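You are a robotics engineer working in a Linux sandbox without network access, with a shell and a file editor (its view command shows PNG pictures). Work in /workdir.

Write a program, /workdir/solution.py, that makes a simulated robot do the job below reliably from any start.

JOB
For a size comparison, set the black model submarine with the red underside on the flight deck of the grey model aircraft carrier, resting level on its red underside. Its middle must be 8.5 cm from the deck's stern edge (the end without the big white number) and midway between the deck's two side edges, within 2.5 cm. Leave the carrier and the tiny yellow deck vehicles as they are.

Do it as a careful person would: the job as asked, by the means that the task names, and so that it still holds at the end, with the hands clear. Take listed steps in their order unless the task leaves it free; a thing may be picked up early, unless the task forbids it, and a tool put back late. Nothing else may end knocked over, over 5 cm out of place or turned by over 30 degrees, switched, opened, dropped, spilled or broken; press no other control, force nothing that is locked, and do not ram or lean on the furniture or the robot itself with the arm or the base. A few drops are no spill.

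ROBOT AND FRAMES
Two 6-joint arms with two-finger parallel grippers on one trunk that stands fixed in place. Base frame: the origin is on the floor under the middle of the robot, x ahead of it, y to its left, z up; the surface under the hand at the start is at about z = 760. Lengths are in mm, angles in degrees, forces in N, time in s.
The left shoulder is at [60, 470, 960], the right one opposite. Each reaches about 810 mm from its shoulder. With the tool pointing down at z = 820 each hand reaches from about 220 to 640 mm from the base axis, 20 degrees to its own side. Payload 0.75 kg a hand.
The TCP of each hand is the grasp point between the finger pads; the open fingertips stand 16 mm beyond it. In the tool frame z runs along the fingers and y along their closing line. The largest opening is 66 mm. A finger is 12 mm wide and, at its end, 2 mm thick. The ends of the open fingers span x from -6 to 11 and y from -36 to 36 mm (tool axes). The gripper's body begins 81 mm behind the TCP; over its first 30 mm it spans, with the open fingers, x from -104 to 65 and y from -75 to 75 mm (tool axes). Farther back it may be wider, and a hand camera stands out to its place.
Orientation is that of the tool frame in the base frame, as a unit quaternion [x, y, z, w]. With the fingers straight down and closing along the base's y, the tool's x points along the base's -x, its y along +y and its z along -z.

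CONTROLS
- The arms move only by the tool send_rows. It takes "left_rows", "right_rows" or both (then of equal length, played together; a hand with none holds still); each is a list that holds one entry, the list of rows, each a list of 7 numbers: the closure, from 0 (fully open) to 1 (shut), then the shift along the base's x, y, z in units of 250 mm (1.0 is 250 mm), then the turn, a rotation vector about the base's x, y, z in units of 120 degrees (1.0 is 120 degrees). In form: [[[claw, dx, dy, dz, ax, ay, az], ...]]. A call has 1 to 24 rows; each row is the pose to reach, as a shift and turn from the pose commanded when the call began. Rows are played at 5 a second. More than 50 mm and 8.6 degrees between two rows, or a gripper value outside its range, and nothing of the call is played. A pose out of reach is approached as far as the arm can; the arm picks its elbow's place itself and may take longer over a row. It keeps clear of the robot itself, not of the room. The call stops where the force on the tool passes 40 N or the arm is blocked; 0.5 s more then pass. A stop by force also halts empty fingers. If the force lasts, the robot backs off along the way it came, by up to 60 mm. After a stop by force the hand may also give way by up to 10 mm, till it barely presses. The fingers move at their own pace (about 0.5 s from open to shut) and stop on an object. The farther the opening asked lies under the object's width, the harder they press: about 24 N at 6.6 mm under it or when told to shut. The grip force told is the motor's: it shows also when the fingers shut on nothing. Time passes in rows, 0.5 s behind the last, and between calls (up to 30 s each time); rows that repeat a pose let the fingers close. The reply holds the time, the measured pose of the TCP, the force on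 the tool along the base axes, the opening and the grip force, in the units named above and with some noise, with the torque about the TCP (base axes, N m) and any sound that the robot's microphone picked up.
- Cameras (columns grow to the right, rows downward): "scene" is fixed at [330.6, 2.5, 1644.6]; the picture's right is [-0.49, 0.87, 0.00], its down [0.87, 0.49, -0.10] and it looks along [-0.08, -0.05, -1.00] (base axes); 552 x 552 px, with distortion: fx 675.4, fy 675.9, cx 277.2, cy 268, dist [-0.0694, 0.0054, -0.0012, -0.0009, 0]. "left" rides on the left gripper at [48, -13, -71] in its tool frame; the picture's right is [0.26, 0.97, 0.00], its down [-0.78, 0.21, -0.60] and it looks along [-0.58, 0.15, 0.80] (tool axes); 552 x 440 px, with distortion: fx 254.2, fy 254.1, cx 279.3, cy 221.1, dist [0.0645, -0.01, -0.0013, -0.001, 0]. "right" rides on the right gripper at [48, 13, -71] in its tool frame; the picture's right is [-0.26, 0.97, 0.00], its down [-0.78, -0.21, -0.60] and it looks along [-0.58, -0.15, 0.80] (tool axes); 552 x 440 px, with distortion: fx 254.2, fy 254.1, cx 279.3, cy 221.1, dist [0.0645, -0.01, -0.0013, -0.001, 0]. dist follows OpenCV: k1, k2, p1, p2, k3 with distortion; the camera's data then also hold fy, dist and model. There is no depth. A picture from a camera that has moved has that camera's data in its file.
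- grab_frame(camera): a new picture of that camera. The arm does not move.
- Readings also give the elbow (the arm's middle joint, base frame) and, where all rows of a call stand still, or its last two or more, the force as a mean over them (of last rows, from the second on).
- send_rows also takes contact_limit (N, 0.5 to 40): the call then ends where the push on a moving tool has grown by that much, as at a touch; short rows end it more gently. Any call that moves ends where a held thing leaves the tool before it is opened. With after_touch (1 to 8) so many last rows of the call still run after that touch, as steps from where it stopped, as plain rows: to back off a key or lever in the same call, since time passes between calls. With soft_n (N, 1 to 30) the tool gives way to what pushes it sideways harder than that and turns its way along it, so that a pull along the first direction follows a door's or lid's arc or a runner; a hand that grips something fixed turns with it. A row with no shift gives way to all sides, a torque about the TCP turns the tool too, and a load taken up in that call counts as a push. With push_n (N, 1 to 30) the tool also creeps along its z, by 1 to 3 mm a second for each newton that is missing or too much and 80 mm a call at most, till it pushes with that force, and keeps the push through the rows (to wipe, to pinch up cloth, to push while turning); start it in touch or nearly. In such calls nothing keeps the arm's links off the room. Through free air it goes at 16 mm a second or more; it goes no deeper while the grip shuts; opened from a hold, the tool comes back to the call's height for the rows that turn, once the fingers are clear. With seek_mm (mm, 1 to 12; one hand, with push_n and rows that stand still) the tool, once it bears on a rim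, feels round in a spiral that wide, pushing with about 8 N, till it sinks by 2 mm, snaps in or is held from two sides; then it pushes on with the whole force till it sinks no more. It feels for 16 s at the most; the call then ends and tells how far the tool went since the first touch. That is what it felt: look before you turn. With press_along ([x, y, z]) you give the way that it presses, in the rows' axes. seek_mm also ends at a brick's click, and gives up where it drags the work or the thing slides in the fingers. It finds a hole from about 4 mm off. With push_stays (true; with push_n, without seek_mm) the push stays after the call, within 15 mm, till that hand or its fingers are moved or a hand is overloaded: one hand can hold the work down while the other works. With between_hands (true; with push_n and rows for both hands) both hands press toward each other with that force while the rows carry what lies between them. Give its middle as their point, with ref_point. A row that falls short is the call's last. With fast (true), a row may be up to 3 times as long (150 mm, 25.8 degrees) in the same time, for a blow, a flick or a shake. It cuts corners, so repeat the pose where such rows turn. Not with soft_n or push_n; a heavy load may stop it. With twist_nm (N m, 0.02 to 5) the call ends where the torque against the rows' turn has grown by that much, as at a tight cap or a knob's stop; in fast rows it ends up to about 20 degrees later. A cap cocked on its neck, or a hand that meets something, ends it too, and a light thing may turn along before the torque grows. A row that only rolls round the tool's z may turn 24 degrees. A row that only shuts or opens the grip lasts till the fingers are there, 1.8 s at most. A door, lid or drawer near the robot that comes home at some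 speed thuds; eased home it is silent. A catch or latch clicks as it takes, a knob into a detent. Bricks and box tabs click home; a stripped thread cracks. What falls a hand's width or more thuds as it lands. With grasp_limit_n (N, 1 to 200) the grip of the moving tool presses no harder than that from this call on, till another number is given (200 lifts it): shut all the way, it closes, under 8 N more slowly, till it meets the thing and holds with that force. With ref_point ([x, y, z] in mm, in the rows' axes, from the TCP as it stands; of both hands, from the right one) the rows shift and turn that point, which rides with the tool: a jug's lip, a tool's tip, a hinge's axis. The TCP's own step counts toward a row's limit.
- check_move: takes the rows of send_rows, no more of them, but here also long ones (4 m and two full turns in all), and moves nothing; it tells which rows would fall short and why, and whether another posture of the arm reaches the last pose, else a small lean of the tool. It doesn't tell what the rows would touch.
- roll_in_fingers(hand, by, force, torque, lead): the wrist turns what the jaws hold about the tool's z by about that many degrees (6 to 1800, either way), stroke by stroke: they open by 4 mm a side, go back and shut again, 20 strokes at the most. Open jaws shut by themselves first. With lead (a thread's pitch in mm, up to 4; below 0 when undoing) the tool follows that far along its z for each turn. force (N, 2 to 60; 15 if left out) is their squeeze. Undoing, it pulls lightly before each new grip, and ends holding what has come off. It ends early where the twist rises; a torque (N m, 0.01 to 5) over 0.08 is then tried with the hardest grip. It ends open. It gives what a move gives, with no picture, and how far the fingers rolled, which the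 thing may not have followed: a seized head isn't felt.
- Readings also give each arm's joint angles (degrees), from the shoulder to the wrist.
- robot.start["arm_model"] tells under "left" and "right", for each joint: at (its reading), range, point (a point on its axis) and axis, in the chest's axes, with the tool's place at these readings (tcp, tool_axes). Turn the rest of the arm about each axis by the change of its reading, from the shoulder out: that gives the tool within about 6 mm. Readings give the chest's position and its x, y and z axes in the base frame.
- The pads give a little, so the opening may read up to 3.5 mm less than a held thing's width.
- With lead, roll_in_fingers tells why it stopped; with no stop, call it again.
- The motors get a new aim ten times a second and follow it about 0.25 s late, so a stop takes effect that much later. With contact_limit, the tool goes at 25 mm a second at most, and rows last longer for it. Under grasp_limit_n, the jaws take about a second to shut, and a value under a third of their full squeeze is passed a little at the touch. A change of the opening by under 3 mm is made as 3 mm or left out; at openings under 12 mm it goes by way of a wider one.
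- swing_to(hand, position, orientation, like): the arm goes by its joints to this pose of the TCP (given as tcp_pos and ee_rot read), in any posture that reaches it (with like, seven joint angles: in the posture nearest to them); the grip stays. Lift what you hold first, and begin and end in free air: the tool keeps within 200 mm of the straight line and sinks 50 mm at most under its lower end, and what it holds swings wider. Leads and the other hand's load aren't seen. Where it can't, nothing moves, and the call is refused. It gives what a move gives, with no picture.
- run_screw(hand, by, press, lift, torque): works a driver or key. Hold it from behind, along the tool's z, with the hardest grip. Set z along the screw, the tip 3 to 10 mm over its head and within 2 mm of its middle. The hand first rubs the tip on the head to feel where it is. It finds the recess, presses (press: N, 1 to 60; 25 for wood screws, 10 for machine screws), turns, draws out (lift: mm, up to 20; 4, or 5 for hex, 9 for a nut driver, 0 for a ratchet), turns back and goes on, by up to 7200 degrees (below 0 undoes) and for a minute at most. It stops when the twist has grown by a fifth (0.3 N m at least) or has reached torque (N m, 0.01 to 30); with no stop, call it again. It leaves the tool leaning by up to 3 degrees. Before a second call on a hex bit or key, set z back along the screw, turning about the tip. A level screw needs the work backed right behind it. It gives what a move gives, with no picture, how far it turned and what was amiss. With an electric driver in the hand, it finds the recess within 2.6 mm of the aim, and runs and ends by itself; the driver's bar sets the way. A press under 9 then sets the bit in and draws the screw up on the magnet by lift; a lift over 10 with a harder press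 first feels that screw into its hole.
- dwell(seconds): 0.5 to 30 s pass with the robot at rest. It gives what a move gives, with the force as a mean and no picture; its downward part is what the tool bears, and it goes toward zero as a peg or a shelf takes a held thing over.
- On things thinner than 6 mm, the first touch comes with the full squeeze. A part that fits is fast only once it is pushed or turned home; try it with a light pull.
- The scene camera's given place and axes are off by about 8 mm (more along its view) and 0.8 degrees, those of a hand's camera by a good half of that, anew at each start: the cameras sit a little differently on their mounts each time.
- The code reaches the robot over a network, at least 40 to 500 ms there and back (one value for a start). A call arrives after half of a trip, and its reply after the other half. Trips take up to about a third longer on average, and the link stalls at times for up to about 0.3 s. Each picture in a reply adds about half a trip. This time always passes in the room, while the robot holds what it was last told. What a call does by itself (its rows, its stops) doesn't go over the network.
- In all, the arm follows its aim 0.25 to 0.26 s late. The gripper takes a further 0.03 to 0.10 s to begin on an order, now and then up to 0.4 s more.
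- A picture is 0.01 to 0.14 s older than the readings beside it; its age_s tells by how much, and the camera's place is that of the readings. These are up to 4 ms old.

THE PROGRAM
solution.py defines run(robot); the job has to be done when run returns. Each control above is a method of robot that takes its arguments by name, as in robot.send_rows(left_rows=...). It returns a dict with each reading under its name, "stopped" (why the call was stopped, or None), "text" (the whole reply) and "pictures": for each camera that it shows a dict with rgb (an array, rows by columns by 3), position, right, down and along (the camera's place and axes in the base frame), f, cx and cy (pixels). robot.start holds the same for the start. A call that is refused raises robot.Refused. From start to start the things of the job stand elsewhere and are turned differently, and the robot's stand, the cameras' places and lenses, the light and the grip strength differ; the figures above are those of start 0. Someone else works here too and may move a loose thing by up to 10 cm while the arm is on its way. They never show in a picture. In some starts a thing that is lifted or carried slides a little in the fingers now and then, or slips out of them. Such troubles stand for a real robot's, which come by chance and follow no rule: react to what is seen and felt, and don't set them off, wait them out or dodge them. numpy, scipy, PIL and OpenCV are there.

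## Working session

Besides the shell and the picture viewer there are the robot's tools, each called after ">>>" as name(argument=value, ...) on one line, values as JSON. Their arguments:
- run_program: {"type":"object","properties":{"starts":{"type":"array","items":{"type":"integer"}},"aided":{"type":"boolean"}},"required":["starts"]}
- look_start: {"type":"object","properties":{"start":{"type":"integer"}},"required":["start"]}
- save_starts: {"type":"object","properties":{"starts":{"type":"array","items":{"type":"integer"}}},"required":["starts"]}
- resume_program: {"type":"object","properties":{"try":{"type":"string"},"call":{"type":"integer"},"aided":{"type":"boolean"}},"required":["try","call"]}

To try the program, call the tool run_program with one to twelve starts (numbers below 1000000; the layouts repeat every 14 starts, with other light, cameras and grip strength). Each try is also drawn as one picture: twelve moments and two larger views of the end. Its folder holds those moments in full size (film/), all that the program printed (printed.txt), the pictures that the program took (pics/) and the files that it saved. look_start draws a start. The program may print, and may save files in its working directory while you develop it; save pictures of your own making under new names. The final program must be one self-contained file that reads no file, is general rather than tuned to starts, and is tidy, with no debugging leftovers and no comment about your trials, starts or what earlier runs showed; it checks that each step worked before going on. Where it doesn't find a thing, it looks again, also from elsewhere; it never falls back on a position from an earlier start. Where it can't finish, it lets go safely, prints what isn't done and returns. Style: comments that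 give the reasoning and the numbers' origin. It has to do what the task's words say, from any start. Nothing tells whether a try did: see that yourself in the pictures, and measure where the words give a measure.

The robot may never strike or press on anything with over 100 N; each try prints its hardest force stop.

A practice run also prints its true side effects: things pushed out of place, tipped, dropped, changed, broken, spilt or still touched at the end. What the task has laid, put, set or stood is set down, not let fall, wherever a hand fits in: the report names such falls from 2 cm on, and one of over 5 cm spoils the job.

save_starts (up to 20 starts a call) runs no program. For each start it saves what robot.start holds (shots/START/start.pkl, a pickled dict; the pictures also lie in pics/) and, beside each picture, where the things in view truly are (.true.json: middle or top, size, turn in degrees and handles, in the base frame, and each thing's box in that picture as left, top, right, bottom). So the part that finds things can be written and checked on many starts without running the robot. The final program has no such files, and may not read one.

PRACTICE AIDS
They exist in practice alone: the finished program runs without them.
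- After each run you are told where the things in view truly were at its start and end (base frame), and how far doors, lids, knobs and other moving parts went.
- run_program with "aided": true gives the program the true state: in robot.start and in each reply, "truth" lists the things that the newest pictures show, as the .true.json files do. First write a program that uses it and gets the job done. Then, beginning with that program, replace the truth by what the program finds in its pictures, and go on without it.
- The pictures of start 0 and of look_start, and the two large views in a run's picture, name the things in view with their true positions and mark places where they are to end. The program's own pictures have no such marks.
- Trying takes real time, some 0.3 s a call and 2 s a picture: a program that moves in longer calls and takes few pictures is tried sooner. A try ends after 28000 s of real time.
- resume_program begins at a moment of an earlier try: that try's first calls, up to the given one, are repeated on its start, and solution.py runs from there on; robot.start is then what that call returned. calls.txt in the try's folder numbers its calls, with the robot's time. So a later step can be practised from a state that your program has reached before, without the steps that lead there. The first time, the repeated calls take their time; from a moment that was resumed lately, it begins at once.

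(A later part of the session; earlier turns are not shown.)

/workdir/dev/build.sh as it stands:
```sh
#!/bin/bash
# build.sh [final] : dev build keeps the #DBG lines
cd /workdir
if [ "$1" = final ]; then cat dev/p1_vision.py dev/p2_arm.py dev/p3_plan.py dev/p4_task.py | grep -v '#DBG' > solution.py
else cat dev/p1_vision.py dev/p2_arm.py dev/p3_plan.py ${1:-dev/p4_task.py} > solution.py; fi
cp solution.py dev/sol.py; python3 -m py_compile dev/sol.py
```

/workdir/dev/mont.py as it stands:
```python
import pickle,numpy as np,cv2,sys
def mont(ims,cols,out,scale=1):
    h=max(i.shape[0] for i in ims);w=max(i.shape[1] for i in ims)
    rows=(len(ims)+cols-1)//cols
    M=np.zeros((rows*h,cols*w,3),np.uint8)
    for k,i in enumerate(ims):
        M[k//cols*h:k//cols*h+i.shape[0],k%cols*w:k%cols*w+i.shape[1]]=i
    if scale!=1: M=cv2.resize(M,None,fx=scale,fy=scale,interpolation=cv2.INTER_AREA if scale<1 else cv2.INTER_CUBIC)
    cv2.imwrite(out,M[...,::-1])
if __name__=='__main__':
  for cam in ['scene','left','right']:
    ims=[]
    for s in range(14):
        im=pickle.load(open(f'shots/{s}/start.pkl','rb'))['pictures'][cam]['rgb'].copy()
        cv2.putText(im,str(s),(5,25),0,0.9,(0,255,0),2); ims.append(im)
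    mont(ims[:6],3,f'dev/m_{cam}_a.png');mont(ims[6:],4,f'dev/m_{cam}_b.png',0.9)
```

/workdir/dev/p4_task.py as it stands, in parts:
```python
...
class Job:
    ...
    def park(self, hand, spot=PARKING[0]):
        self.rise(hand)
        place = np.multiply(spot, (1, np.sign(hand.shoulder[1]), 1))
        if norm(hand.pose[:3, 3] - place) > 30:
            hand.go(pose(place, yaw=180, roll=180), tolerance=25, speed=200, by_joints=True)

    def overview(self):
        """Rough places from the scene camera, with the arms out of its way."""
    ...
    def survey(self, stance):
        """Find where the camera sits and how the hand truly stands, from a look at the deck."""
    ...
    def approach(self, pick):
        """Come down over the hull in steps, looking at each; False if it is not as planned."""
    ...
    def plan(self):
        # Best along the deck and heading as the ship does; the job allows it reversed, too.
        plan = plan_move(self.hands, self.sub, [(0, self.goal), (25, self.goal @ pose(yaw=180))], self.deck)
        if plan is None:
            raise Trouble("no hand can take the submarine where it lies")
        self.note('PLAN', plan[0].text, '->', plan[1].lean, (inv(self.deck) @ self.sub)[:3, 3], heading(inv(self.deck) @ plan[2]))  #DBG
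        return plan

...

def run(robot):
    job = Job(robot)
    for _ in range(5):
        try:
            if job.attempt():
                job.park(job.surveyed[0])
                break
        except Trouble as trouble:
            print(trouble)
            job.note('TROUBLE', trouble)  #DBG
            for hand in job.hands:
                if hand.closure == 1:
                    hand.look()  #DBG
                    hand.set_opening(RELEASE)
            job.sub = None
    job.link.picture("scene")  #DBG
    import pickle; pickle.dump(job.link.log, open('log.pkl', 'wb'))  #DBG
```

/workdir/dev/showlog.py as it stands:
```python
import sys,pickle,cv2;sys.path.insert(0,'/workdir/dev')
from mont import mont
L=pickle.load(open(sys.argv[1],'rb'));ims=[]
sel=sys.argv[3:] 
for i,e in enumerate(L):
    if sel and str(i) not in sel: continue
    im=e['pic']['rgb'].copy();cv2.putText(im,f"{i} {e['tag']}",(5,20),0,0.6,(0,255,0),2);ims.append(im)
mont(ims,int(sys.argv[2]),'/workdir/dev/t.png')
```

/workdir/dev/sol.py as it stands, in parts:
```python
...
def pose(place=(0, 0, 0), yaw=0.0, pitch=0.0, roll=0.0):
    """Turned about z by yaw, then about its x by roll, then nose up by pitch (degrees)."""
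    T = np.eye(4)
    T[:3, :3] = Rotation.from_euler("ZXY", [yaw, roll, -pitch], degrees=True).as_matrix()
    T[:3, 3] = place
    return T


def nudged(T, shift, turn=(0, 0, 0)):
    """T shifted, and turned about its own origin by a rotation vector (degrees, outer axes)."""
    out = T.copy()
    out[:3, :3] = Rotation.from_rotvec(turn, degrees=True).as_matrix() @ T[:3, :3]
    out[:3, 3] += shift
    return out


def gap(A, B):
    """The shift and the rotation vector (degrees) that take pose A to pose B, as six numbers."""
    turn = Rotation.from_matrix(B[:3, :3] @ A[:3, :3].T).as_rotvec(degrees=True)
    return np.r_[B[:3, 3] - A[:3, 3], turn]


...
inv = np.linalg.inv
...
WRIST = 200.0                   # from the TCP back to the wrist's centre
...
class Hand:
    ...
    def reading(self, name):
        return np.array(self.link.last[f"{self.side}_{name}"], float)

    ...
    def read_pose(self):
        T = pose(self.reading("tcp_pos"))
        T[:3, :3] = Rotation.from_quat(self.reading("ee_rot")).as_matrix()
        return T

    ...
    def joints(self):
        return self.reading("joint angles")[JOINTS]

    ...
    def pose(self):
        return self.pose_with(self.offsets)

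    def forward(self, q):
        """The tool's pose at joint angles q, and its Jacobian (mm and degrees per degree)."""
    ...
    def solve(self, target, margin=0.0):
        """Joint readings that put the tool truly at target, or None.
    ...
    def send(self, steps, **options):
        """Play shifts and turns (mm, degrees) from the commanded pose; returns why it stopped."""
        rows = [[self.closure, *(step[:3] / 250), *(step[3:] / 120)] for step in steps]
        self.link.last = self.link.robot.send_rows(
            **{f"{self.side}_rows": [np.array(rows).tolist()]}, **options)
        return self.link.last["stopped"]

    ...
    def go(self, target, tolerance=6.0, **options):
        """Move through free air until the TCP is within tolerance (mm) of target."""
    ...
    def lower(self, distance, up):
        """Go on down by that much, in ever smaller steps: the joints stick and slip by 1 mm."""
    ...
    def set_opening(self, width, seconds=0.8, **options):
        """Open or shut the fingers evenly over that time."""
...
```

View /workdir/runs/010_start0/film.png

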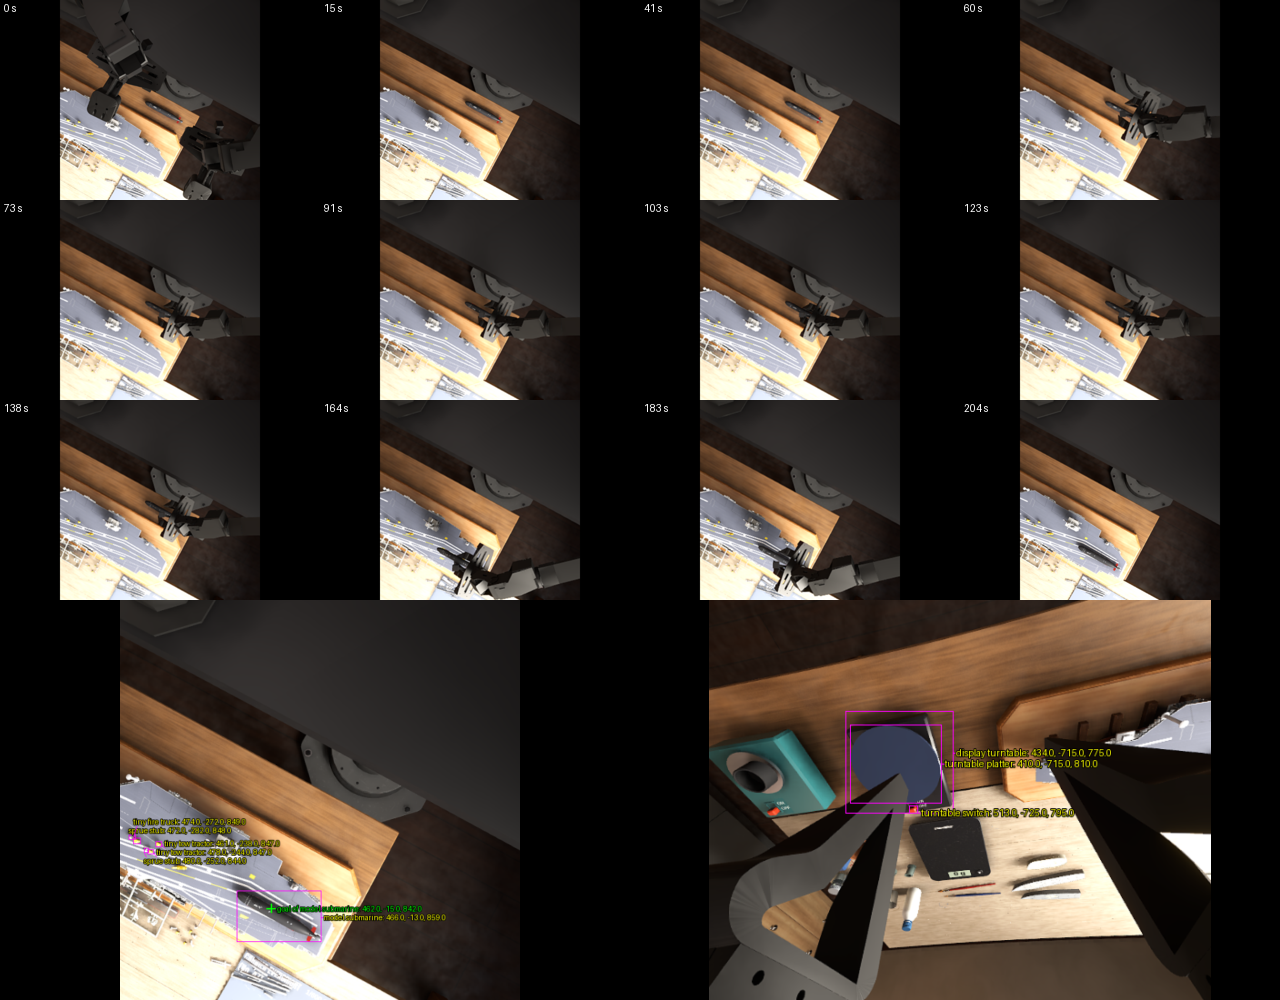

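```bash
cd /workdir; for s in 3 7; do echo == $s; cat runs/010_start$s/printed.txt; grep -v '   go ' runs/010_start$s/notes.txt | sed 's/, (\[5[01][0-9].0, 3[0-9].0, 842.0\], 9[0-9].0, None)//' | cut -c1-150; done
```

```text
== 3
 12.9 PIC 0 scene [([346.0, 49.0, 777.0], 90.0, 0)]
 12.9 scene deck [537.1  33.1 842.0] -90.0 sub 0.62 [370.0  46.0 769.0] -88.0
 12.9 scene deck [537.1  33.1 842.0] -90.0 sub 0.71 [368.3  40.8 769.0] -90.0
 12.9 PLAN left turn 0 pitch 40 along -5 lean 0 open 40 depth 6.5 -> 0 [  -7.8 -168.7  -73.0] 0.0
 31.4    opening 40 40.0 0.1 None
 43.9 PIC 1 left [([346.0, 49.0, 777.0], 90.0, 0)]
 43.9 camera shift [ 1.1 -1.3 -7.0]
 43.9 survey (np.float64(0.86), 24619)
 43.9 offsets [-0.2  0.1 -0.4 -0.7  0.8  0.3] deck before [-20.1   4.7   0.6  -0.9  -0.3   0.4] after [-19.9  10.0  -0.2  -0.1  -0.1   0.2]
 43.9 PLAN left turn 0 pitch 30 along -5 lean 0 open 40 depth 6.5 -> 0 [  -7.8 -168.7  -73.0] -0.0
 47.6    opening 40 40.0 0.1 None
 52.5 PIC 2 left [([346.0, 49.0, 777.0], 90.0, 0)]
 52.5 spot 0.96 True [348.3  55.6 770.5] [-89.5  -0.2  -1.5] moved [-0.1  5.4  1.7  0.2  1.5  0.3]
 54.6 PIC 3 left [([346.0, 49.0, 777.0], 90.0, 0)]
 54.6 spot 0.96 True [348.9  54.2 770.3] [-89.5  -0.4  -1.2] moved [ 0.7 -1.4 -0.3  0.2 -0.3  0.0]
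 56.5 PIC 4 left [([346.0, 49.0, 777.0], 90.0, 0)]
 56.5 spot 0.96 True [349.5  53.6 770.5] [-89.5  -0.2  -0.6] moved [ 0.5 -0.6  0.2 -0.2 -0.6 -0.1]
 58.2 PIC 5 left [([346.0, 49.0, 777.0], 90.0, 0)]
 58.2 spot 0.97 True [349.7  53.1 770.6] [-89.6  -0.0  -0.5] moved [ 0.2 -0.5  0.1 -0.2 -0.1 -0.0]
 60.3 PIC 6 left [([346.0, 49.0, 777.0], 90.0, 0)]
 60.3 spot 0.9 True [350.0  53.0 770.6] [-89.5   0.0  -1.3] moved [ 0.3 -0.1  0.0 -0.0  0.8  0.0]
 62.9    lower 4.78 left 0.3 sent 4.92 [-8.3 11.1  5.9]
 62.9 PIC 7 left [([346.0, 49.0, 777.0], 90.0, 0)]
 62.9 spot 0.93 True [350.0  52.9 770.2] [-89.5   0.1  -1.3] moved [-0.0 -0.2 -0.4 -0.1  0.0 -0.0]
 62.9 centre -1.0 push -0.26 height 0.65
 64.4 PIC 8 left [([346.0, 49.0, 777.0], 90.0, 0)]
 64.4 spot 0.89 True [349.7  52.8 770.4] [-89.5   0.2  -1.8] moved [-0.3 -0.0  0.2 -0.1  0.5  0.1]
 64.4 centre -0.12 push -0.36 height 0.27
 67.2    opening 0 17.8 4.7 None
 69.4    opening 0 17.2 21.1 None
 69.4 PIC 9 left [([351.0, 48.0, 778.0], 90.0, 18)]
 69.4 held 0.83 True 17.2 [351.8  51.1 771.6] [-89.7   0.7 -18.5] moved [ 1.1 -3.1  1.3 -0.5 16.7 -0.3]
 69.4 GRIP wanted 0 got -18.49 in tool [-0.3 -1.2 10.9]
 71.7    opening 40 40.3 0.0 None
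 71.7 PIC 10 left [([351.0, 48.0, 777.0], 90.0, 19)]
 71.7 spot 0.86 True [351.3  51.1 770.3] [-89.7   0.3 -19.4] moved [-0.2  1.3 -1.4  0.3  0.9 -0.1]
 71.7 centre 3.13 push -3.88 height 1.1
 73.2 PIC 11 left [([351.0, 48.0, 777.0], 90.0, 19)]
 73.2 spot 0.85 True [351.6  51.0 770.7] [-89.8   0.3 -19.3] moved [ 0.2 -0.0  0.4 -0.1 -0.1 -0.0]
 73.2 centre -0.79 push -3.87 height 0.29
 74.7 PIC 12 left [([351.0, 48.0, 777.0], 90.0, 19)]
 74.7 spot 0.85 True [351.6  51.2 770.4] [-89.7   0.3 -19.3] moved [ 0.0  0.1 -0.3  0.0  0.0  0.0]
 74.7 centre -0.37 push -3.87 height 0.25
 76.1 PIC 13 left [([351.0, 48.0, 777.0], 90.0, 19)]
 76.1 spot 0.85 True [351.7  51.1 770.4] [-89.8   0.4 -19.3] moved [ 0.1 -0.1 -0.0 -0.1 -0.1 -0.0]
 76.1 centre -0.49 push -3.86 height 0.17
 80.2    opening 0 17.8 5.8 None
 82.0    opening 0 17.2 21.3 None
 82.0 PIC 14 left [([348.0, 47.0, 777.0], 89.0, 9)]
 82.0 held 0.82 True 17.2 [350.1  50.5 770.8] [-90.0   0.5 -10.3] moved [ 0.5 -1.8  0.8  0.0 -8.9 -0.2]
 82.0 GRIP wanted 0 got -10.34 in tool [ 1.2 -0.5 11.2]
 84.2    opening 40 40.2 0.1 None
 84.2 PIC 15 left [([348.0, 47.0, 777.0], 89.0, 9)]
 84.2 spot 0.9 True [349.7  50.4 770.3] [-90.1   0.3  -9.6] moved [ 0.2  1.1 -0.9  0.1 -0.7 -0.1]
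 84.2 centre 1.67 push -1.92 height -0.13
 85.8 PIC 16 left [([348.0, 47.0, 777.0], 89.0, 9)]
 85.8 spot 0.88 True [350.2  50.5 770.1] [-90.1   0.5  -9.6] moved [ 0.5  0.1 -0.2 -0.2  0.0  0.0]
 85.8 centre -1.35 push -1.92 height -0.54
 87.3 PIC 17 left [([348.0, 47.0, 777.0], 89.0, 9)]
 87.3 spot 0.9 True [349.9  50.6 770.3] [-90.1   0.3  -9.5] moved [-0.3  0.1  0.2  0.2 -0.1 -0.0]
 87.3 centre -0.68 push -1.9 height -0.97
 88.8 PIC 18 left [([348.0, 47.0, 777.0], 89.0, 9)]
 88.8 spot 0.92 True [349.8  50.5 770.3] [-90.1   0.2  -9.8] moved [-0.1 -0.1 -0.0  0.1  0.3 -0.0]
 88.8 centre 1.18 push -1.95 height -0.22
 93.0    opening 0 17.9 3.4 None
 94.3    opening 0 17.2 21.2 None
 94.3 PIC 19 left [([343.0, 47.0, 777.0], 89.0, 10)]
 94.3 held 0.91 True 17.2 [346.8  50.2 770.8] [-90.6  -0.2   9.3] moved [  0.3  -1.3   0.8   0.4 -19.0  -0.3]
 94.3 GRIP wanted 0 got 9.22 in tool [ 3.0 -0.3 10.9]
 98.0    opening 40 39.5 0.0 None
 98.0 PIC 20 left [([342.0, 46.0, 777.0], 89.0, 10)]
 98.0 spot 0.92 True [346.7  49.9 770.1] [-90.6  -0.4   8.9] moved [ 0.2  0.6 -1.0  0.1  0.3 -0.2]
 98.0 centre -1.97 push 1.78 height -0.86
 99.5 PIC 21 left [([342.0, 46.0, 777.0], 89.0, 10)]
 99.5 spot 0.85 True [346.6  49.5 770.3] [-90.5  -0.3   8.4] moved [-0.1 -0.4  0.1 -0.2  0.6  0.1]
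 99.5 centre 1.42 push 1.67 height -0.58
101.0 PIC 22 left [([342.0, 46.0, 777.0], 89.0, 10)]
101.0 spot 0.92 True [346.5  49.7 770.1] [-90.6  -0.5   8.4] moved [-0.1  0.2 -0.1  0.2 -0.0 -0.1]
101.0 centre -0.18 push 1.68 height -0.77
104.0    opening 0 17.8 4.7 None
106.6    opening 0 17.2 21.2 None
106.6 PIC 23 left [([344.0, 46.0, 777.0], 89.0, 7)]
106.6 held 0.89 True 17.2 [348.1  49.2 770.6] [-90.7   0.3   5.7] moved [ 0.1 -1.6  0.7 -0.6  2.8 -0.0]
106.6 GRIP wanted 0 got 5.59 in tool [ 2.1 -0.1 11.3]
106.6 route [[-11.0, -169.0, -41.0], [-5.0, -155.0, -41.0], [-5.0, -155.0, 49.0], [-6.0, -1.0, 49.0], [-6.0, -1.0, 49.0]]
108.6 PIC 24 left [([344.0, 44.0, 799.0], 89.0, 6)]
108.6 held 0.92 True 17.2 [348.1  47.4 792.2] [-91.0  -0.3   5.2] moved [-0.1  0.0  0.1  0.1  0.4  0.1]
110.3 PIC 25 left [([359.0, 37.0, 798.0], 90.0, 6)]
110.3 held 0.92 True 17.2 [362.5  40.4 791.5] [-89.9   0.2   5.2] moved [ 0.0 -0.0  0.1 -0.0  0.1  0.0]
113.3 PIC 26 left [([361.0, 35.0, 888.0], 90.0, 6)]
113.3 held 0.85 True 17.2 [364.3  39.6 880.9] [-90.1  -0.0   4.4] moved [-0.1  0.0 -0.4  0.1  0.7  0.0]
116.8 PIC 27 left [([513.0, 35.0, 885.0], 90.0, 6)]
116.8 held 0.8 True 17.2 [516.3  41.6 877.2] [-90.0  -0.4   3.4] moved [-0.1  0.1 -0.3  0.4  1.0  0.0]
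118.4 PIC 28 left [([515.0, 38.0, 885.0], 90.0, 3)]
118.4 held 0.79 True 17.2 [518.2  44.1 877.8] [-89.6  -0.1  -0.4] moved [ 0.0  0.0 -0.1  0.0  0.3  0.1]
118.4 deck again (np.float64(0.58), 6849) False
121.6 PIC 29 left [([514.0, 40.0, 867.0], 90.0, 3)]
121.6 held 0.86 True 17.2 [516.3  45.5 860.1] [-89.6   0.3   0.0] moved [ 0.1 -0.0  0.2 -0.1 -0.3  0.1]
121.6 deck again (np.float64(0.58), 6943) False
121.6 keel 9.43 tips 10.16
125.9    lower 7.16 left -0.73 sent 8.04 [10.5 -6.2  7.2]
125.9 PIC 30 left [([513.0, 40.0, 860.0], 90.0, 3)]
125.9 held 0.86 True 17.2 [516.3  46.0 852.5] [-89.5   0.7  -0.1] moved [ 0.0 -0.0  0.3 -0.2  0.1  0.0]
130.0    opening 30.0 30.1 0.0 None
130.0 PIC 31 left [([513.0, 40.0, 859.0], 90.0, 3)]
134.4    opening 46 46.2 0.1 None
136.2 PIC 32 left [([513.0, 40.0, 859.0], 90.0, 3)]
136.2 spot 0.88 True [515.7  46.4 852.1] [-89.0  -0.4   1.2] moved [-0.0  1.6  1.3  1.1 -1.3  0.4]
136.2 deck again (np.float64(0.89), 11114) [-0.8  0.4  0.3 -0.1  0.1  0.4]
136.2 result [-2.9 -0.6  1.0] 1.17
150.8 PIC 33 scene [([513.0, 40.0, 859.0], 90.0, 3)]
== 7
 13.0 PIC 0 scene [([338.0, -88.0, 777.0], 90.0, 0)]
 13.0 scene deck [524.5  37.7 842.0] -89.69 sub 0.58 [352.0 -86.0 769.0] -88.0
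 13.0 scene deck [524.5  37.7 842.0] -89.69 sub 0.59 [350.4 -91.3 769.0] -89.69
 13.0 PLAN left turn 0 pitch 35 along -5 lean 0 open 40 depth 6.5 -> 0 [ 128.1 -174.8  -73.0] 0.0
 32.1    opening 40 40.0 0.0 None
 45.0 PIC 1 left [([338.0, -88.0, 777.0], 90.0, 0)]
 45.0 camera shift [ 2.5 -5.1 -4.7]
 45.0 survey (np.float64(0.9), 21134)
 45.0 offsets [-0.4 -0.1 -0.1  0.2 -0.7  2.8] deck before [-6.9  0.2 -2.9  0.6 -1.0 -3.2] after [-3.2  1.0 -0.1 -0.0 -0.0 -0.1]
 45.0 PLAN left turn 0 pitch 35 along -5 lean 0 open 40 depth 6.5 -> 0 [ 128.1 -174.8  -73.0] 0.0
 49.4    opening 40 40.0 0.0 None
 52.6 PIC 2 left [([338.0, -88.0, 777.0], 90.0, 0)]
 52.6 spot 0.95 True [345.9 -86.1 769.6] [-89.6  -0.2  -1.4] moved [-1.1  3.8  0.7  0.2  1.4  0.2]
 56.3 PIC 3 left [([338.0, -88.0, 777.0], 90.0, 0)]
 56.3 spot 0.96 True [346.3 -86.2 769.6] [-89.5  -0.1  -1.2] moved [ 0.4 -0.1  0.0 -0.2 -0.1  0.1]
 58.4 PIC 4 left [([335.0, -27.0, 777.0], 90.0, 3)]
 58.4 spot 0.84 True [344.0 -25.6 769.8] [-89.6  -0.2   2.4] moved [-2.3 60.6  0.2  0.2 -3.6 -0.1]
 58.4 PLAN left turn 0 pitch 35 along -5 lean 0 open 40 depth 6.5 -> 0 [  63.7 -177.5  -72.1] 0.0
 64.1    opening 40 40.0 0.1 None
 66.5 PIC 5 left [([335.0, -27.0, 777.0], 90.0, 3)]
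 66.5 spot 0.96 True [342.6 -25.3 770.1] [-89.6  -0.4   1.9] moved [-1.4  0.3  0.2  0.1  0.5  0.0]
 68.9 PIC 6 left [([335.0, -27.0, 777.0], 90.0, 3)]
 68.9 spot 0.96 True [343.2 -25.4 769.7] [-89.6  -0.1   2.0] moved [ 0.6 -0.1 -0.3 -0.3 -0.1 -0.0]
 70.7 PIC 7 left [([335.0, -27.0, 777.0], 90.0, 3)]
 70.7 spot 0.94 True [343.5 -25.8 769.7] [-89.5   0.0   1.2] moved [ 0.3 -0.4 -0.1 -0.1  0.8  0.1]
 72.4 PIC 8 left [([335.0, -27.0, 777.0], 90.0, 3)]
 72.4 spot 0.86 True [343.7 -25.8 770.0] [-89.5   0.2   0.7] moved [ 0.2 -0.0  0.4 -0.1  0.5  0.0]
 74.5 PIC 9 left [([335.0, -27.0, 777.0], 90.0, 3)]
 74.5 spot 0.84 True [343.8 -26.2 770.1] [-89.5   0.3   0.0] moved [ 0.0 -0.4  0.1 -0.1  0.6  0.0]
 78.3    lower 5.89 left 0.26 sent 6.44 [-6.9  8.5  7.2]
 78.3 PIC 10 left [([335.0, -27.0, 777.0], 90.0, 3)]
 78.3 spot 0.86 True [343.8 -26.2 770.1] [-89.6   0.2   0.3] moved [ 0.1  0.0 -0.0  0.0 -0.2 -0.1]
 78.3 centre -0.82 push 0.06 height 0.29
 79.8 PIC 11 left [([335.0, -27.0, 777.0], 90.0, 3)]
 79.8 spot 0.82 True [343.9 -25.9 770.0] [-89.5   0.3   0.4] moved [ 0.1  0.3 -0.1 -0.1 -0.1  0.1]
 79.8 centre 0.47 push 0.08 height -0.7
 81.2 PIC 12 left [([335.0, -27.0, 777.0], 90.0, 3)]
 81.2 spot 0.84 True [344.0 -25.9 770.1] [-89.5   0.3   0.3] moved [ 0.1  0.1  0.1  0.0  0.1 -0.0]
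 81.2 centre 0.6 push 0.07 height -0.6
 82.7 PIC 13 left [([335.0, -27.0, 777.0], 90.0, 3)]
 82.7 spot 0.84 True [344.1 -25.8 770.1] [-89.5   0.2   0.3] moved [ 0.0  0.0  0.0  0.0 -0.0  0.0]
 82.7 centre 0.6 push 0.07 height -0.73
 86.8    opening 0 17.6 7.1 None
 88.0    opening 0 17.0 30.8 None
 88.0 PIC 14 left [([335.0, -27.0, 777.0], 89.0, 2)]
 88.0 held 0.76 True 17.0 [343.9 -26.1 770.0] [-90.5   0.5  -0.5] moved [ 0.6  0.4 -0.5 -0.3  0.9 -1.0]
 88.0 GRIP wanted 0 got -0.61 in tool [-2.4 -0.6  9.3]
 88.0 route [[59.0, -178.0, -43.0], [-5.0, -155.0, -43.0], [-5.0, -155.0, 48.0], [-5.0, -0.0, 48.0], [-5.0, -0.0, 48.0]]
 90.0 PIC 15 left [([335.0, -24.0, 794.0], 89.0, 2)]
 90.0 held 0.95 True 17.0 [343.2 -22.6 786.5] [-90.4  -0.6  -0.2] moved [-0.2  0.0  0.1  0.1 -0.4 -0.1]
 92.3 PIC 16 left [([357.0, 36.0, 801.0], 89.0, 2)]
 92.3 held 0.91 True 17.0 [364.8  37.0 793.4] [-90.3   0.3   0.2] moved [ 0.1 -0.0 -0.0  0.0 -0.7 -0.0]
 95.1 PIC 17 left [([361.0, 39.0, 888.0], 90.0, 3)]
 95.1 held 0.86 True 17.0 [368.3  40.1 878.9] [-89.9   0.7   0.3] moved [-0.3 -0.1 -1.2 -1.0  0.5  0.2]
 98.6 PIC 18 left [([516.0, 38.0, 885.0], 90.0, 2)]
 98.6 held 0.75 True 17.0 [523.3  39.8 878.1] [-89.6  -0.2  -2.2] moved [ 0.0  0.1  1.1  1.4  2.2 -0.1]
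103.2 PIC 19 left [([515.0, 37.0, 885.0], 90.0, 4)]
103.2 held 0.86 True 17.0 [522.3  39.4 878.1] [-89.8  -0.1   0.2] moved [ 0.0 -0.0 -0.1 -0.2 -0.5 -0.0]
103.2 deck again (np.float64(0.53), 7196) False
107.8 PIC 20 left [([513.0, 36.0, 868.0], 90.0, 4)]
107.8 held 0.85 True 17.0 [520.7  38.4 860.6] [-89.9  -0.1   0.5] moved [ 0.0  0.0 -0.1  0.0 -0.5 -0.0]
107.8 deck again (np.float64(0.62), 7917) False
107.8 keel 9.47 tips 11.53
114.8    lower 8.53 left -0.08 sent 12.12 [-11.6   7.0   3.4]
114.8 PIC 21 left [([515.0, 35.0, 859.0], 90.0, 4)]
114.8 held 0.65 True 17.0 [523.1  37.2 852.4] [-89.6   0.1  -0.4] moved [-0.1 -0.0  0.4 -0.0  1.1  0.1]
118.7    opening 30.0 28.9 0.1 None
118.7 PIC 22 left [([515.0, 35.0, 859.0], 90.0, 2)]
122.9    opening 46 45.9 0.1 None
124.8 PIC 23 left [([512.0, 37.0, 859.0], 92.0, 2)]
124.8 spot 0.94 True [519.5  38.8 851.3] [-87.9   0.2   2.0] moved [-3.2  0.9  0.4  0.1 -2.4  1.8]
124.8 deck again (np.float64(0.92), 13163) [-3.6  1.4 -0.2 -0.2  0.1  2.0]
124.8 result [1.4 1.7 0.6] 1.96
139.1 PIC 24 scene [([512.0, 37.0, 859.0], 92.0, 2)]
```

```bash
cd /workdir; tail -n 22 runs/010_start7/notes.txt | cut -c1-200; sed -n 30,48p runs/010_start3/calls.txt | cut -c1-260; ls runs/010_start3
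```

```text
103.2 deck again (np.float64(0.53), 7196) False
106.7    go left [521.0  42.0 870.0] miss [ -1.3   1.4 -11.1   0.8   1.4  -0.1] None [ 5.6 -2.8  5.4] [ 35.0  47.1  58.2  33.5  55.9 106.6] 17.0
107.8    go left [521.0  42.0 870.0] miss [ 0.6 -0.2  0.4  0.0 -0.1  0.1] None [-23.8  14.7   0.2] [ 34.9  48.4  57.8  33.5  56.8 106.6] 17.0
107.8 PIC 20 left [([513.0, 36.0, 868.0], 90.0, 4), ([512.0, 35.0, 842.0], 90.0, None)]
107.8 held 0.85 True 17.0 [520.7  38.4 860.6] [-89.9  -0.1   0.5] moved [ 0.0  0.0 -0.1  0.0 -0.5 -0.0]
107.8 deck again (np.float64(0.62), 7917) False
107.8 keel 9.47 tips 11.53
114.8    lower 8.53 left -0.08 sent 12.12 [-11.6   7.0   3.4]
114.8 PIC 21 left [([515.0, 35.0, 859.0], 90.0, 4), ([512.0, 35.0, 842.0], 90.0, None)]
114.8 held 0.65 True 17.0 [523.1  37.2 852.4] [-89.6   0.1  -0.4] moved [-0.1 -0.0  0.4 -0.0  1.1  0.1]
118.7    opening 30.0 28.9 0.1 None
118.7 PIC 22 left [([515.0, 35.0, 859.0], 90.0, 2), ([511.0, 35.0, 842.0], 90.0, None)]
121.3    go left [522.0  41.0 881.0] miss [ 1.0 -0.9  7.1 -0.8 -0.7  0.3] None [ 4.0 -2.7 -7.3] [ 34.9  48.8  55.8  32.6  58.8 108.2] 28.9
122.9    opening 46 45.9 0.1 None
124.8    go left [516.0  47.0 925.0] miss [ 1.0  1.6  2.5 -0.1 -0.2 -0.1] None [-4.4  1.7 -8.6] [ 34.7  45.1  53.5  31.5  64.7 112.1] 45.9
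124.8 PIC 23 left [([512.0, 37.0, 859.0], 92.0, 2), ([508.0, 37.0, 842.0], 92.0, None)]
124.8 spot 0.94 True [519.5  38.8 851.3] [-87.9   0.2   2.0] moved [-3.2  0.9  0.4  0.1 -2.4  1.8]
124.8 deck again (np.float64(0.92), 13163) [-3.6  1.4 -0.2 -0.2  0.1  2.0]
124.8 result [1.4 1.7 0.6] 1.96
127.6    go left [505.0  52.0 967.0] miss [-1.6  0.4 -0.4 -0.0  0.1  0.0] None [ 0.5 -0.7 -8.0] [ 34.6  40.8  52.7  30.4  69.1 114.9] 45.9
139.1    go left [ 300.0  560.0 1080.0] miss [ -0.8   2.3 -18.1   1.7  -2.2   1.0] None [12.2  3.0  4.2] [-20.3 -17.2 101.0   0.6  99.8 -24.4] 45.9
139.1 PIC 24 scene [([512.0, 37.0, 859.0], 92.0, 2), ([508.0, 37.0, 842.0], 92.0, None)]
30 69.4 s send_rows
31 69.5 s grab_frame
32 71.7 s send_rows
33 71.8 s grab_frame
34 73.2 s send_rows
35 73.2 s grab_frame
36 74.7 s send_rows
37 74.7 s grab_frame
38 76.1 s send_rows
39 76.2 s grab_frame
40 77.7 s send_rows
41 80.2 s send_rows
42 82.0 s send_rows
43 82.0 s grab_frame
44 84.2 s send_rows
45 84.3 s grab_frame
46 85.8 s send_rows
47 85.8 s grab_frame
48 87.3 s send_rows
calls.txt
film
film.png
log.pkl
notes.txt
pics
printed.txt
solution.py
```

```bash
cd /workdir; python3 - <<'E'
import pickle,numpy as np
np.set_printoptions(suppress=True,precision=2,linewidth=200)
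L=pickle.load(open('runs/010_start3/log.pkl','rb'))
for i in range(6,24):
    e=L[i];r=e['read'];print(i,r['t'],r['left_tcp_pos'],r['left_joint angles'],r['left_grip_width'],np.array(e['pic']['position']),e['tool'][:3,3])
print(L[6]['read'].keys(), L[6]['pic'].keys())
E
python3 dev/showlog.py runs/010_start7/log.pkl 2 20 21 22 23
```

```text
6 60.3 [348.0, 57.4, 785.0] [47.5, 34.0, 0.0, 102.6, 46.1, 27.4, 99.8] 40.0 [360.4  52.6 870.3] [348.88  59.35 785.34]
7 62.9 [348.5, 56.7, 780.5] [47.5, 34.7, 0.0, 102.4, 46.9, 27.0, 98.9] 40.0 [360.8  51.9 865.3] [349.22  58.52 780.35]
8 64.4 [349.0, 56.7, 780.3] [47.6, 34.7, 0.0, 102.3, 46.7, 26.9, 98.8] 40.0 [360.7  51.7 865.2] [349.51  58.51 780.21]
9 69.4 [350.1, 54.3, 780.9] [47.6, 34.8, 0.0, 102.3, 47.8, 26.4, 97.5] 17.2 [361.   50.4 866.2] [350.51  56.33 781.08]
10 71.7 [350.3, 54.2, 781.0] [47.6, 34.8, 0.0, 102.3, 48.0, 26.3, 97.3] 40.3 [361.   50.5 866.3] [350.71  56.28 781.15]
11 73.2 [346.8, 55.1, 780.6] [47.6, 34.8, 0.0, 102.3, 47.8, 27.4, 97.5] 40.3 [359.   50.7 865.8] [347.33  56.97 780.86]
12 74.7 [347.2, 55.1, 780.3] [47.6, 34.8, 0.0, 102.3, 47.7, 27.2, 97.5] 40.3 [359.3  50.9 865.5] [347.97  57.21 780.52]
13 76.1 [347.2, 55.2, 780.2] [47.6, 34.8, 0.0, 102.3, 47.7, 27.2, 97.4] 40.3 [359.4  50.9 865.3] [348.13  57.23 780.31]
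14 82.0 [348.8, 55.3, 780.0] [47.6, 34.9, 0.0, 102.4, 47.8, 26.7, 97.2] 17.2 [360.2  51.  865. ] [349.56  57.19 779.91]
15 84.2 [349.2, 55.7, 779.8] [47.6, 34.9, 0.0, 102.4, 47.6, 26.5, 97.7] 40.2 [360.5  51.1 864.9] [349.77  57.37 779.83]
16 85.8 [346.8, 56.5, 779.2] [47.6, 34.9, 0.0, 102.4, 47.2, 27.2, 97.9] 40.2 [359.3  51.5 864. ] [347.8   58.25 779.06]
17 87.3 [347.2, 56.8, 779.0] [47.6, 34.9, 0.0, 102.3, 46.8, 27.2, 98.2] 40.2 [359.2  51.5 864.1] [347.94  58.55 779.14]
18 88.8 [348.8, 55.4, 779.7] [47.6, 34.9, 0.0, 102.3, 47.5, 26.7, 97.9] 40.2 [360.2  50.9 864.6] [349.21  57.24 779.57]
19 94.3 [346.1, 56.5, 778.8] [47.7, 34.9, 0.0, 102.3, 46.9, 27.4, 98.1] 17.2 [358.2  51.2 863.7] [346.65  58.31 778.79]
20 98.0 [346.4, 56.2, 778.9] [47.6, 34.9, 0.0, 102.3, 47.1, 27.3, 97.8] 39.5 [358.4  51.2 863.8] [347.12  58.2  778.85]
21 99.5 [349.4, 55.5, 779.3] [47.6, 34.9, 0.0, 102.3, 47.2, 26.5, 97.8] 39.5 [360.5  50.6 864.6] [350.01  57.12 779.5 ]
22 101.0 [347.8, 56.0, 779.0] [47.6, 35.0, 0.0, 102.2, 46.9, 27.0, 98.4] 39.5 [359.7  51.1 863.9] [348.47  57.98 778.93]
23 106.6 [347.3, 54.9, 779.2] [47.7, 35.0, 0.0, 102.2, 47.6, 27.0, 97.5] 17.2 [359.2  50.3 864.3] [348.04  56.72 779.3 ]
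dict_keys(['stopped', 't', 'left_tcp_pos', 'left_ee_rot', 'left_contact_force', 'left_mean force', 'left_moment', 'left_grip_width', 'left_gripper_force', 'left_joint angles', 'left_elbow', 'right_tcp_pos', 'right_ee_rot', 'right_contact_force', 'right_mean force', 'right_moment', 'right_grip_width', 'right_gripper_force', 'right_joint angles', 'right_elbow', "left joints allow a turn about the tool's z of", 'chest position', 'chest axes', 'truth']) dict_keys(['position', 'right', 'down', 'along', 'f', 'cx', 'cy', 'fy', 'dist', 'model', 'age_s', 'rgb'])
```

View /workdir/dev/t.png

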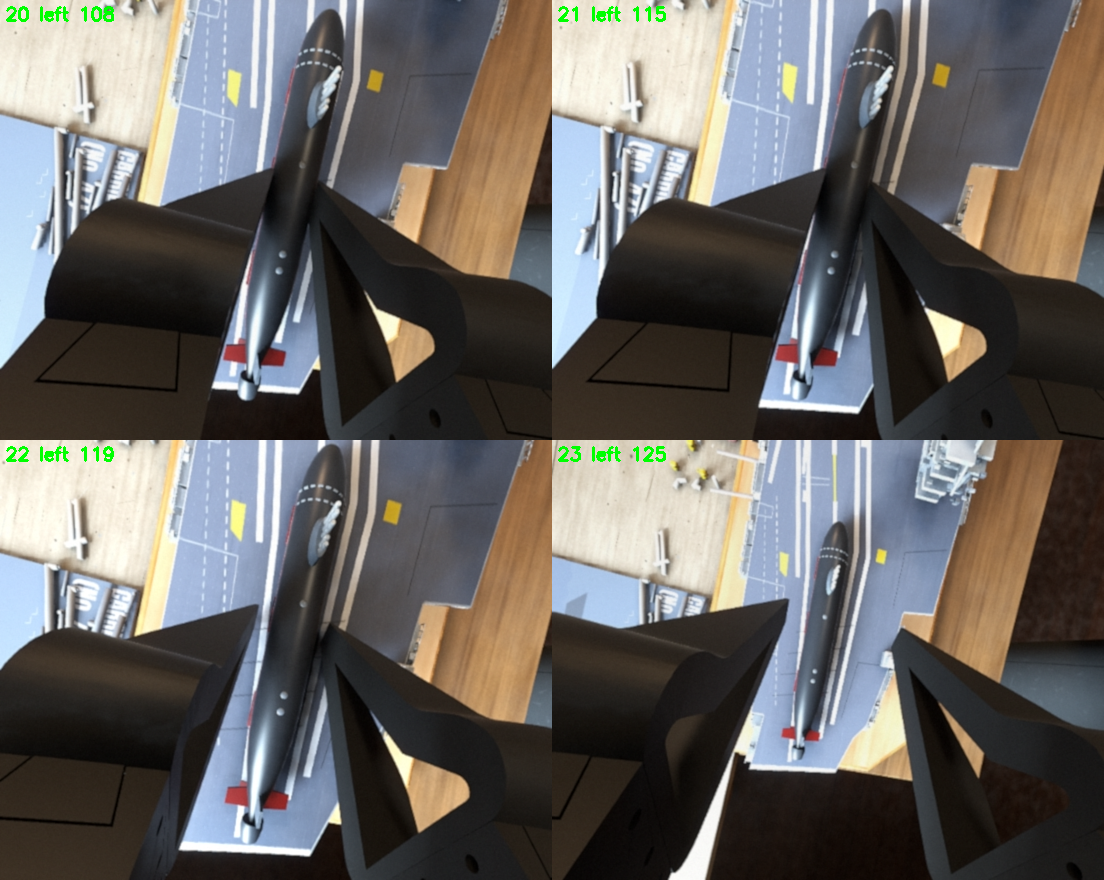

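```bash
cd /workdir; python3 - <<'E'
s=open('dev/p4_task.py').read()
s=s[:s.index('def run(robot):')]
s+='''
def run(robot):
    job = Job(robot); N = job.note
    job.overview()
    for _ in range(7):
        pick, place, goal = job.plan()
        if job.surveyed != (pick.hand, pick.turn): job.survey(pick)
        elif job.approach(pick): break
    h = pick.hand
    def R(tag):
        with np.printoptions(suppress=True, precision=2):
            print('%5.1f' % job.link.last['t'], tag, h.read_pose[:3, 3], h.joints, h.opening, gap(ref, h.read_pose)[:3] @ ref[:3, :3], file=job.link.notes, flush=True)
    def dw(n, t=1.0):
        for k in range(n):
            job.link.last = robot.dwell(seconds=t); R('dwell')
    ref = h.read_pose
    R('start'); dw(4)
    for k in range(2): h.send([np.zeros(6)] * 3); R('zero')
    h.set_opening(0, 0.2, grasp_limit_n=5); R('shut5')
    h.set_opening(0, 0.4, grasp_limit_n=200); R('shut')
    h.set_opening(40, 1.2); R('open')
    h.lower(6, np.array([0, 0, 1.])); R('lower'); dw(3)
    ref = h.read_pose
    wrist = pose((0, 0, -WRIST))
    for s in (1, 1, 1, -1, -1, -1, 0.5, 0.5, 0.5, -0.5, -0.5, -0.5, 3, -3):
        T = h.read_pose
        g = gap(T, T @ wrist @ pose(roll=-np.degrees(s / WRIST)) @ inv(wrist))
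        h.send([g, g, g]); R('swing %.1f' % s); dw(1, 2.0)
'''
open('dev/e5.py','w').write(s)
E
dev/build.sh dev/e5.py
```

```text
(no output)
```

>>> run_program(starts=[3], aided=true)

```text
start 3: the program ran to its end; ended at 142 s after 73 calls; force stops 0; side effects: none; picture: runs/011_start3/film.png
truly, at the start (base frame, mm): model submarine middle [346.0, 49.0, 777.0], turned 90.0 degrees; aft flight deck top [512.0, 35.0, 842.0], turned 90.0 degrees; model aircraft carrier middle [514.0, -154.0, 856.0], turned 90.0 degrees; tiny crash crane middle [527.0, -138.0, 852.0], turned 90.0 degrees; tiny tow tractor middle [511.0, -188.0, 847.0], turned 90.0 degrees; tiny tow tractor middle [528.0, -194.0, 847.0], turned 90.0 degrees; tiny fire truck middle [524.0, -222.0, 849.0], turned 90.0 degrees; sprue stub middle [522.0, -231.0, 848.0], turned 90.0 degrees; wooden display base middle [500.0, -169.0, 775.0], turned 90.0 degrees; ship nameplate middle [584.0, -156.0, 786.0], turned 90.0 degrees; tiny wide-winged bomber middle [603.0, -170.0, 788.0], turned 90.0 degrees; dark runner with a middle pin middle [613.0, -145.0, 765.0], turned 90.0 degrees; tiny swept-wing attack jet middle [606.0, -228.0, 786.0], turned 89.0 degrees; tiny mid-size delta jet middle [605.0, -259.0, 786.0], turned 90.0 degrees; aircraft sprue middle [626.0, -206.0, 778.0], turned 90.0 degrees; sanding stick middle [619.0, -202.0, 761.0], turned 90.0 degrees
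truly, at the end (base frame, mm): model submarine middle [354.0, -2.0, 777.0], turned 91.0 degrees; aft flight deck top [512.0, 35.0, 842.0], turned 90.0 degrees; model aircraft carrier middle [514.0, -154.0, 856.0], turned 90.0 degrees; wooden display base middle [500.0, -169.0, 775.0], turned 90.0 degrees; tiny crash crane middle [527.0, -138.0, 852.0], turned 90.0 degrees; tiny tow tractor middle [511.0, -188.0, 847.0], turned 90.0 degrees; thick dark runner with an end pin middle [619.0, 63.0, 765.0], turned 90.0 degrees; ship nameplate middle [584.0, -156.0, 786.0], turned 90.0 degrees; dark T-shaped runner middle [629.0, 45.0, 765.0], turned 90.0 degrees; tiny fire truck middle [524.0, -222.0, 849.0], turned 90.0 degrees; plain light sprue rod middle [621.0, 110.0, 764.0], turned 90.0 degrees; light runner with three pins middle [632.0, 95.0, 765.0], turned 90.0 degrees; long light runner with a short branch middle [642.0, 70.0, 765.0], turned 90.0 degrees; dark runner with a middle pin middle [613.0, -145.0, 765.0], turned 90.0 degrees; short light pinned offcut middle [650.0, 50.0, 764.0], turned 90.0 degrees; sprue corner middle [653.0, -12.0, 762.0], turned 90.0 degrees
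truly, parts that move: dial turns from 0 (shut) to 355 (open) degrees: 0 at the start, 0 to 0 on the way, 0 at the end; booklet cover turns from 0 (shut) to 180 (open) degrees: -0 at the start, -0 to -0 on the way, -0 at the end
```

```bash
cd /workdir; tail -n 46 runs/011_start3/notes.txt | cut -c1-200
```

```text
 64.7 start [360.5   5.5 804.9] [ 50.9  37.9  89.6  34.5  32.1 116.5] 40.0 [0. 0. 0.]
 66.5 dwell [360.8   5.  805.2] [ 50.9  37.9  89.5  34.5  32.1 116.5] 40.0 [ 0.59 -0.28 -0.  ]
 68.1 dwell [360.7   4.5 805.2] [ 50.9  38.   89.5  34.5  32.1 116.5] 40.0 [ 1.02 -0.17  0.25]
 69.6 dwell [360.9   4.2 805.3] [ 50.9  38.   89.4  34.5  32.1 116.5] 40.0 [ 1.34 -0.36  0.32]
 71.2 dwell [361.2   4.1 805.3] [ 50.9  38.   89.3  34.5  32.1 116.5] 40.0 [ 1.43 -0.65  0.37]
 72.3 zero [361.2   3.9 805.4] [ 50.9  38.   89.3  34.5  32.1 116.5] 40.0 [ 1.65 -0.65  0.39]
 73.5 zero [361.3   3.8 805.3] [ 50.9  38.   89.3  34.5  32.1 116.5] 40.0 [ 1.69 -0.74  0.53]
 76.6    opening 0 0.0 13.7 None
 76.6 shut5 [361.5   1.9 806.4] [ 50.9  38.1  89.3  35.7  31.6 115.1] 0.0 [ 3.89 -0.88  0.53]
 77.8    opening 0 0.0 13.4 None
 77.8 shut [361.4   2.  806.1] [ 50.9  38.1  89.4  35.7  31.6 115.1] 0.0 [ 3.65 -0.78  0.74]
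 80.6    opening 40 40.0 0.1 None
 80.6 open [361.6   2.4 805.9] [ 50.9  38.1  89.3  35.4  31.6 115.1] 40.0 [ 3.21 -1.    0.72]
 85.2    lower 6 left -0.4 sent 9.51 [ 0.0 -0.1  5.3]
 85.2 lower [362.1   1.7 799.5] [ 51.   38.8  89.5  36.2  30.6 114.7] 40.0 [ 0.61 -1.44  6.61]
 86.7 dwell [361.9   1.8 799.1] [ 51.   38.8  89.6  36.2  30.6 114.7] 40.0 [ 0.32 -1.24  6.9 ]
 88.3 dwell [361.6   2.1 798.8] [ 51.   38.8  89.6  36.2  30.5 114.7] 40.0 [-0.1  -0.95  7.01]
 89.8 dwell [361.4   2.2 798.4] [ 51.   38.9  89.6  36.2  30.5 114.7] 40.0 [-0.39 -0.75  7.3 ]
 91.0 swing 1.0 [359.4   2.9 797.4] [ 51.   38.9  89.6  36.4  31.2 114.2] 40.0 [-1.16  1.99  0.44]
 93.5 dwell [359.6   2.9 797.3] [ 51.   39.   89.5  36.5  31.2 114.2] 40.0 [-1.21  1.79  0.53]
 94.7 swing 1.0 [359.6   2.9 797. ] [ 51.   39.   89.5  36.5  31.2 114.2] 40.0 [-1.36  1.79  0.78]
 97.2 dwell [359.6   2.8 796.7] [ 51.   39.1  89.5  36.5  31.2 114.2] 40.0 [-1.43  1.8   1.09]
 98.4 swing 1.0 [358.    2.  797.2] [ 51.   39.1  89.5  37.3  31.4 113.6] 40.0 [-0.53  3.42  1.03]
100.9 dwell [357.9   2.2 796.7] [ 51.   39.1  89.5  37.3  31.4 113.6] 40.0 [-0.96  3.52  1.35]
102.1 swing -1.0 [357.8   2.4 796.6] [ 51.   39.1  89.5  37.2  31.4 113.6] 40.0 [-1.19  3.61  1.33]
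104.6 dwell [357.8   2.5 796.3] [ 51.   39.2  89.5  37.2  31.4 113.6] 40.0 [-1.43  3.61  1.54]
105.8 swing -1.0 [358.7   3.2 795.6] [ 51.   39.2  89.5  36.5  31.3 114.3] 40.0 [-2.36  2.7   1.8 ]
108.3 dwell [358.9   3.  795.6] [ 51.   39.2  89.5  36.5  31.3 114.3] 40.0 [-2.19  2.51  1.91]
109.5 swing -1.0 [358.9   2.9 795.5] [ 51.   39.2  89.4  36.5  31.3 114.3] 40.0 [-2.15  2.51  2.05]
112.0 dwell [359.1   2.9 795.4] [ 51.   39.3  89.4  36.5  31.2 114.3] 40.0 [-2.2   2.31  2.14]
113.2 swing 0.5 [359.1   2.9 795.3] [ 51.   39.3  89.4  36.5  31.2 114.3] 40.0 [-2.25  2.31  2.23]
115.7 dwell [359.2   2.9 795.1] [ 51.   39.3  89.4  36.5  31.2 114.3] 40.0 [-2.35  2.22  2.4 ]
116.9 swing 0.5 [359.5   3.  795.1] [ 51.   39.3  89.4  36.5  31.2 114.3] 40.0 [-2.43  1.91  2.36]
119.5 dwell [359.4   3.1 794.8] [ 51.   39.3  89.4  36.5  31.2 114.3] 40.0 [-2.67  2.01  2.56]
120.6 swing 0.5 [359.7   3.1 794.7] [ 51.   39.3  89.5  36.5  31.  114.3] 40.0 [-2.72  1.72  2.66]
123.2 dwell [359.3   3.2 794. ] [ 51.   39.3  89.5  36.5  31.  114.3] 40.0 [-3.18  2.12  3.19]
124.3 swing -0.5 [359.2   3.3 793.8] [ 51.   39.4  89.6  36.5  31.  114.3] 40.0 [-3.37  2.22  3.31]
126.8 dwell [358.9   3.4 793.3] [ 51.   39.4  89.6  36.5  31.  114.3] 40.0 [-3.72  2.52  3.68]
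128.0 swing -0.5 [358.9   3.3 793.2] [ 51.   39.4  89.6  36.6  30.9 114.3] 40.0 [-3.68  2.53  3.81]
130.6 dwell [358.7   3.4 793. ] [ 51.   39.4  89.7  36.6  30.9 114.3] 40.0 [-3.88  2.73  3.93]
131.7 swing -0.5 [358.8   3.3 793. ] [ 51.   39.4  89.7  36.6  30.9 114.3] 40.0 [-3.79  2.63  3.98]
134.2 dwell [358.9   3.2 793. ] [ 51.   39.4  89.6  36.6  30.9 114.3] 40.0 [-3.7   2.53  4.04]
135.4 swing 3.0 [357.2   3.5 793.1] [ 51.   39.4  89.6  37.   31.3 113.7] 40.0 [-3.95  4.22  3.75]
138.0 dwell [357.1   3.5 793. ] [ 51.   39.4  89.6  37.   31.3 113.7] 40.0 [-4.    4.32  3.83]
139.1 swing -3.0 [359.4   2.8 793.4] [ 51.   39.4  89.6  36.9  30.7 113.7] 40.0 [-3.14  2.04  3.91]
141.7 dwell [359.3   3.1 793.1] [ 51.   39.4  89.7  36.9  30.6 113.7] 40.0 [-3.55  2.14  4.01]
```

```bash
cd /workdir; python3 - <<'E'
s=open('dev/p4_task.py').read()
s=s[:s.index('def run(robot):')]
s+='''
def run(robot):
    job = Job(robot); N = job.note
    h = job.hands[0]
    h.cmd = h.read_pose
    send0 = h.send
    def send(steps, **o):
        h.cmd = nudged(h.cmd, steps[-1][:3], steps[-1][3:]); return send0(steps, **o)
    h.send = send
    def ik(T):
        q = h.joints.copy()
        for _ in range(8):
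            F, J = h.forward(q); q += np.linalg.solve(J, gap(F, T))
        return q
    def R(tag):
        J = h.forward(h.joints)[1]
        f = h.reading('mean force') if 'left_mean force' in job.link.last else h.reading('contact_force')
        tau = J[:3].T @ f / np.radians(1) / 1000 + J[3:].T @ h.reading('moment')
        with np.printoptions(suppress=True, precision=2, floatmode='fixed', linewidth=200, sign=' '):
            print('%-8s' % tag, 'dq', ik(h.read_pose) - q0, 'err', ik(h.cmd) - ik(h.read_pose), 'tau', tau.round(1), file=job.link.notes, flush=True)
    def to(q, n=3):
        g = gap(h.cmd, h.forward(q)[0]); h.send([g] * n)
    def dw(t):
        job.link.last = robot.dwell(seconds=t); R('dwell%d' % t)
    q0 = ik(h.read_pose); R('start')
    job.park(job.hands[1])
    T = pose((330, 60, 900), yaw=-90, pitch=30) @ pose(roll=180)
    T = pose((330, 60, 900), yaw=-90) @ pose(pitch=30) @ pose(roll=180)
    h.go(nudged(T, (0, 0, 60)), by_joints=True); h.go(T); h.set_opening(40); h.lower(6, np.array([0, 0, 1.]))
    q0 = ik(h.read_pose); R('arrived'); dw(4)
    to(ik(h.read_pose)); R('relax'); dw(6)
    h.set_opening(0, 0.2, grasp_limit_n=5); R('shut5')
    h.set_opening(40, 1.2); R('open')
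    for j, step, n in ((0, 0.06, 8), (0, -0.06, 10), (4, 0.2, 6), (4, -0.2, 8), (3, 0.3, 6)):
        for k in range(n):
            q = ik(h.cmd); q[j] += step; to(q); R('j%d %.2f' % (j + 1, step))
'''
open('dev/e5.py','w').write(s)
E
dev/build.sh dev/e5.py
```

```text
(no output)
```

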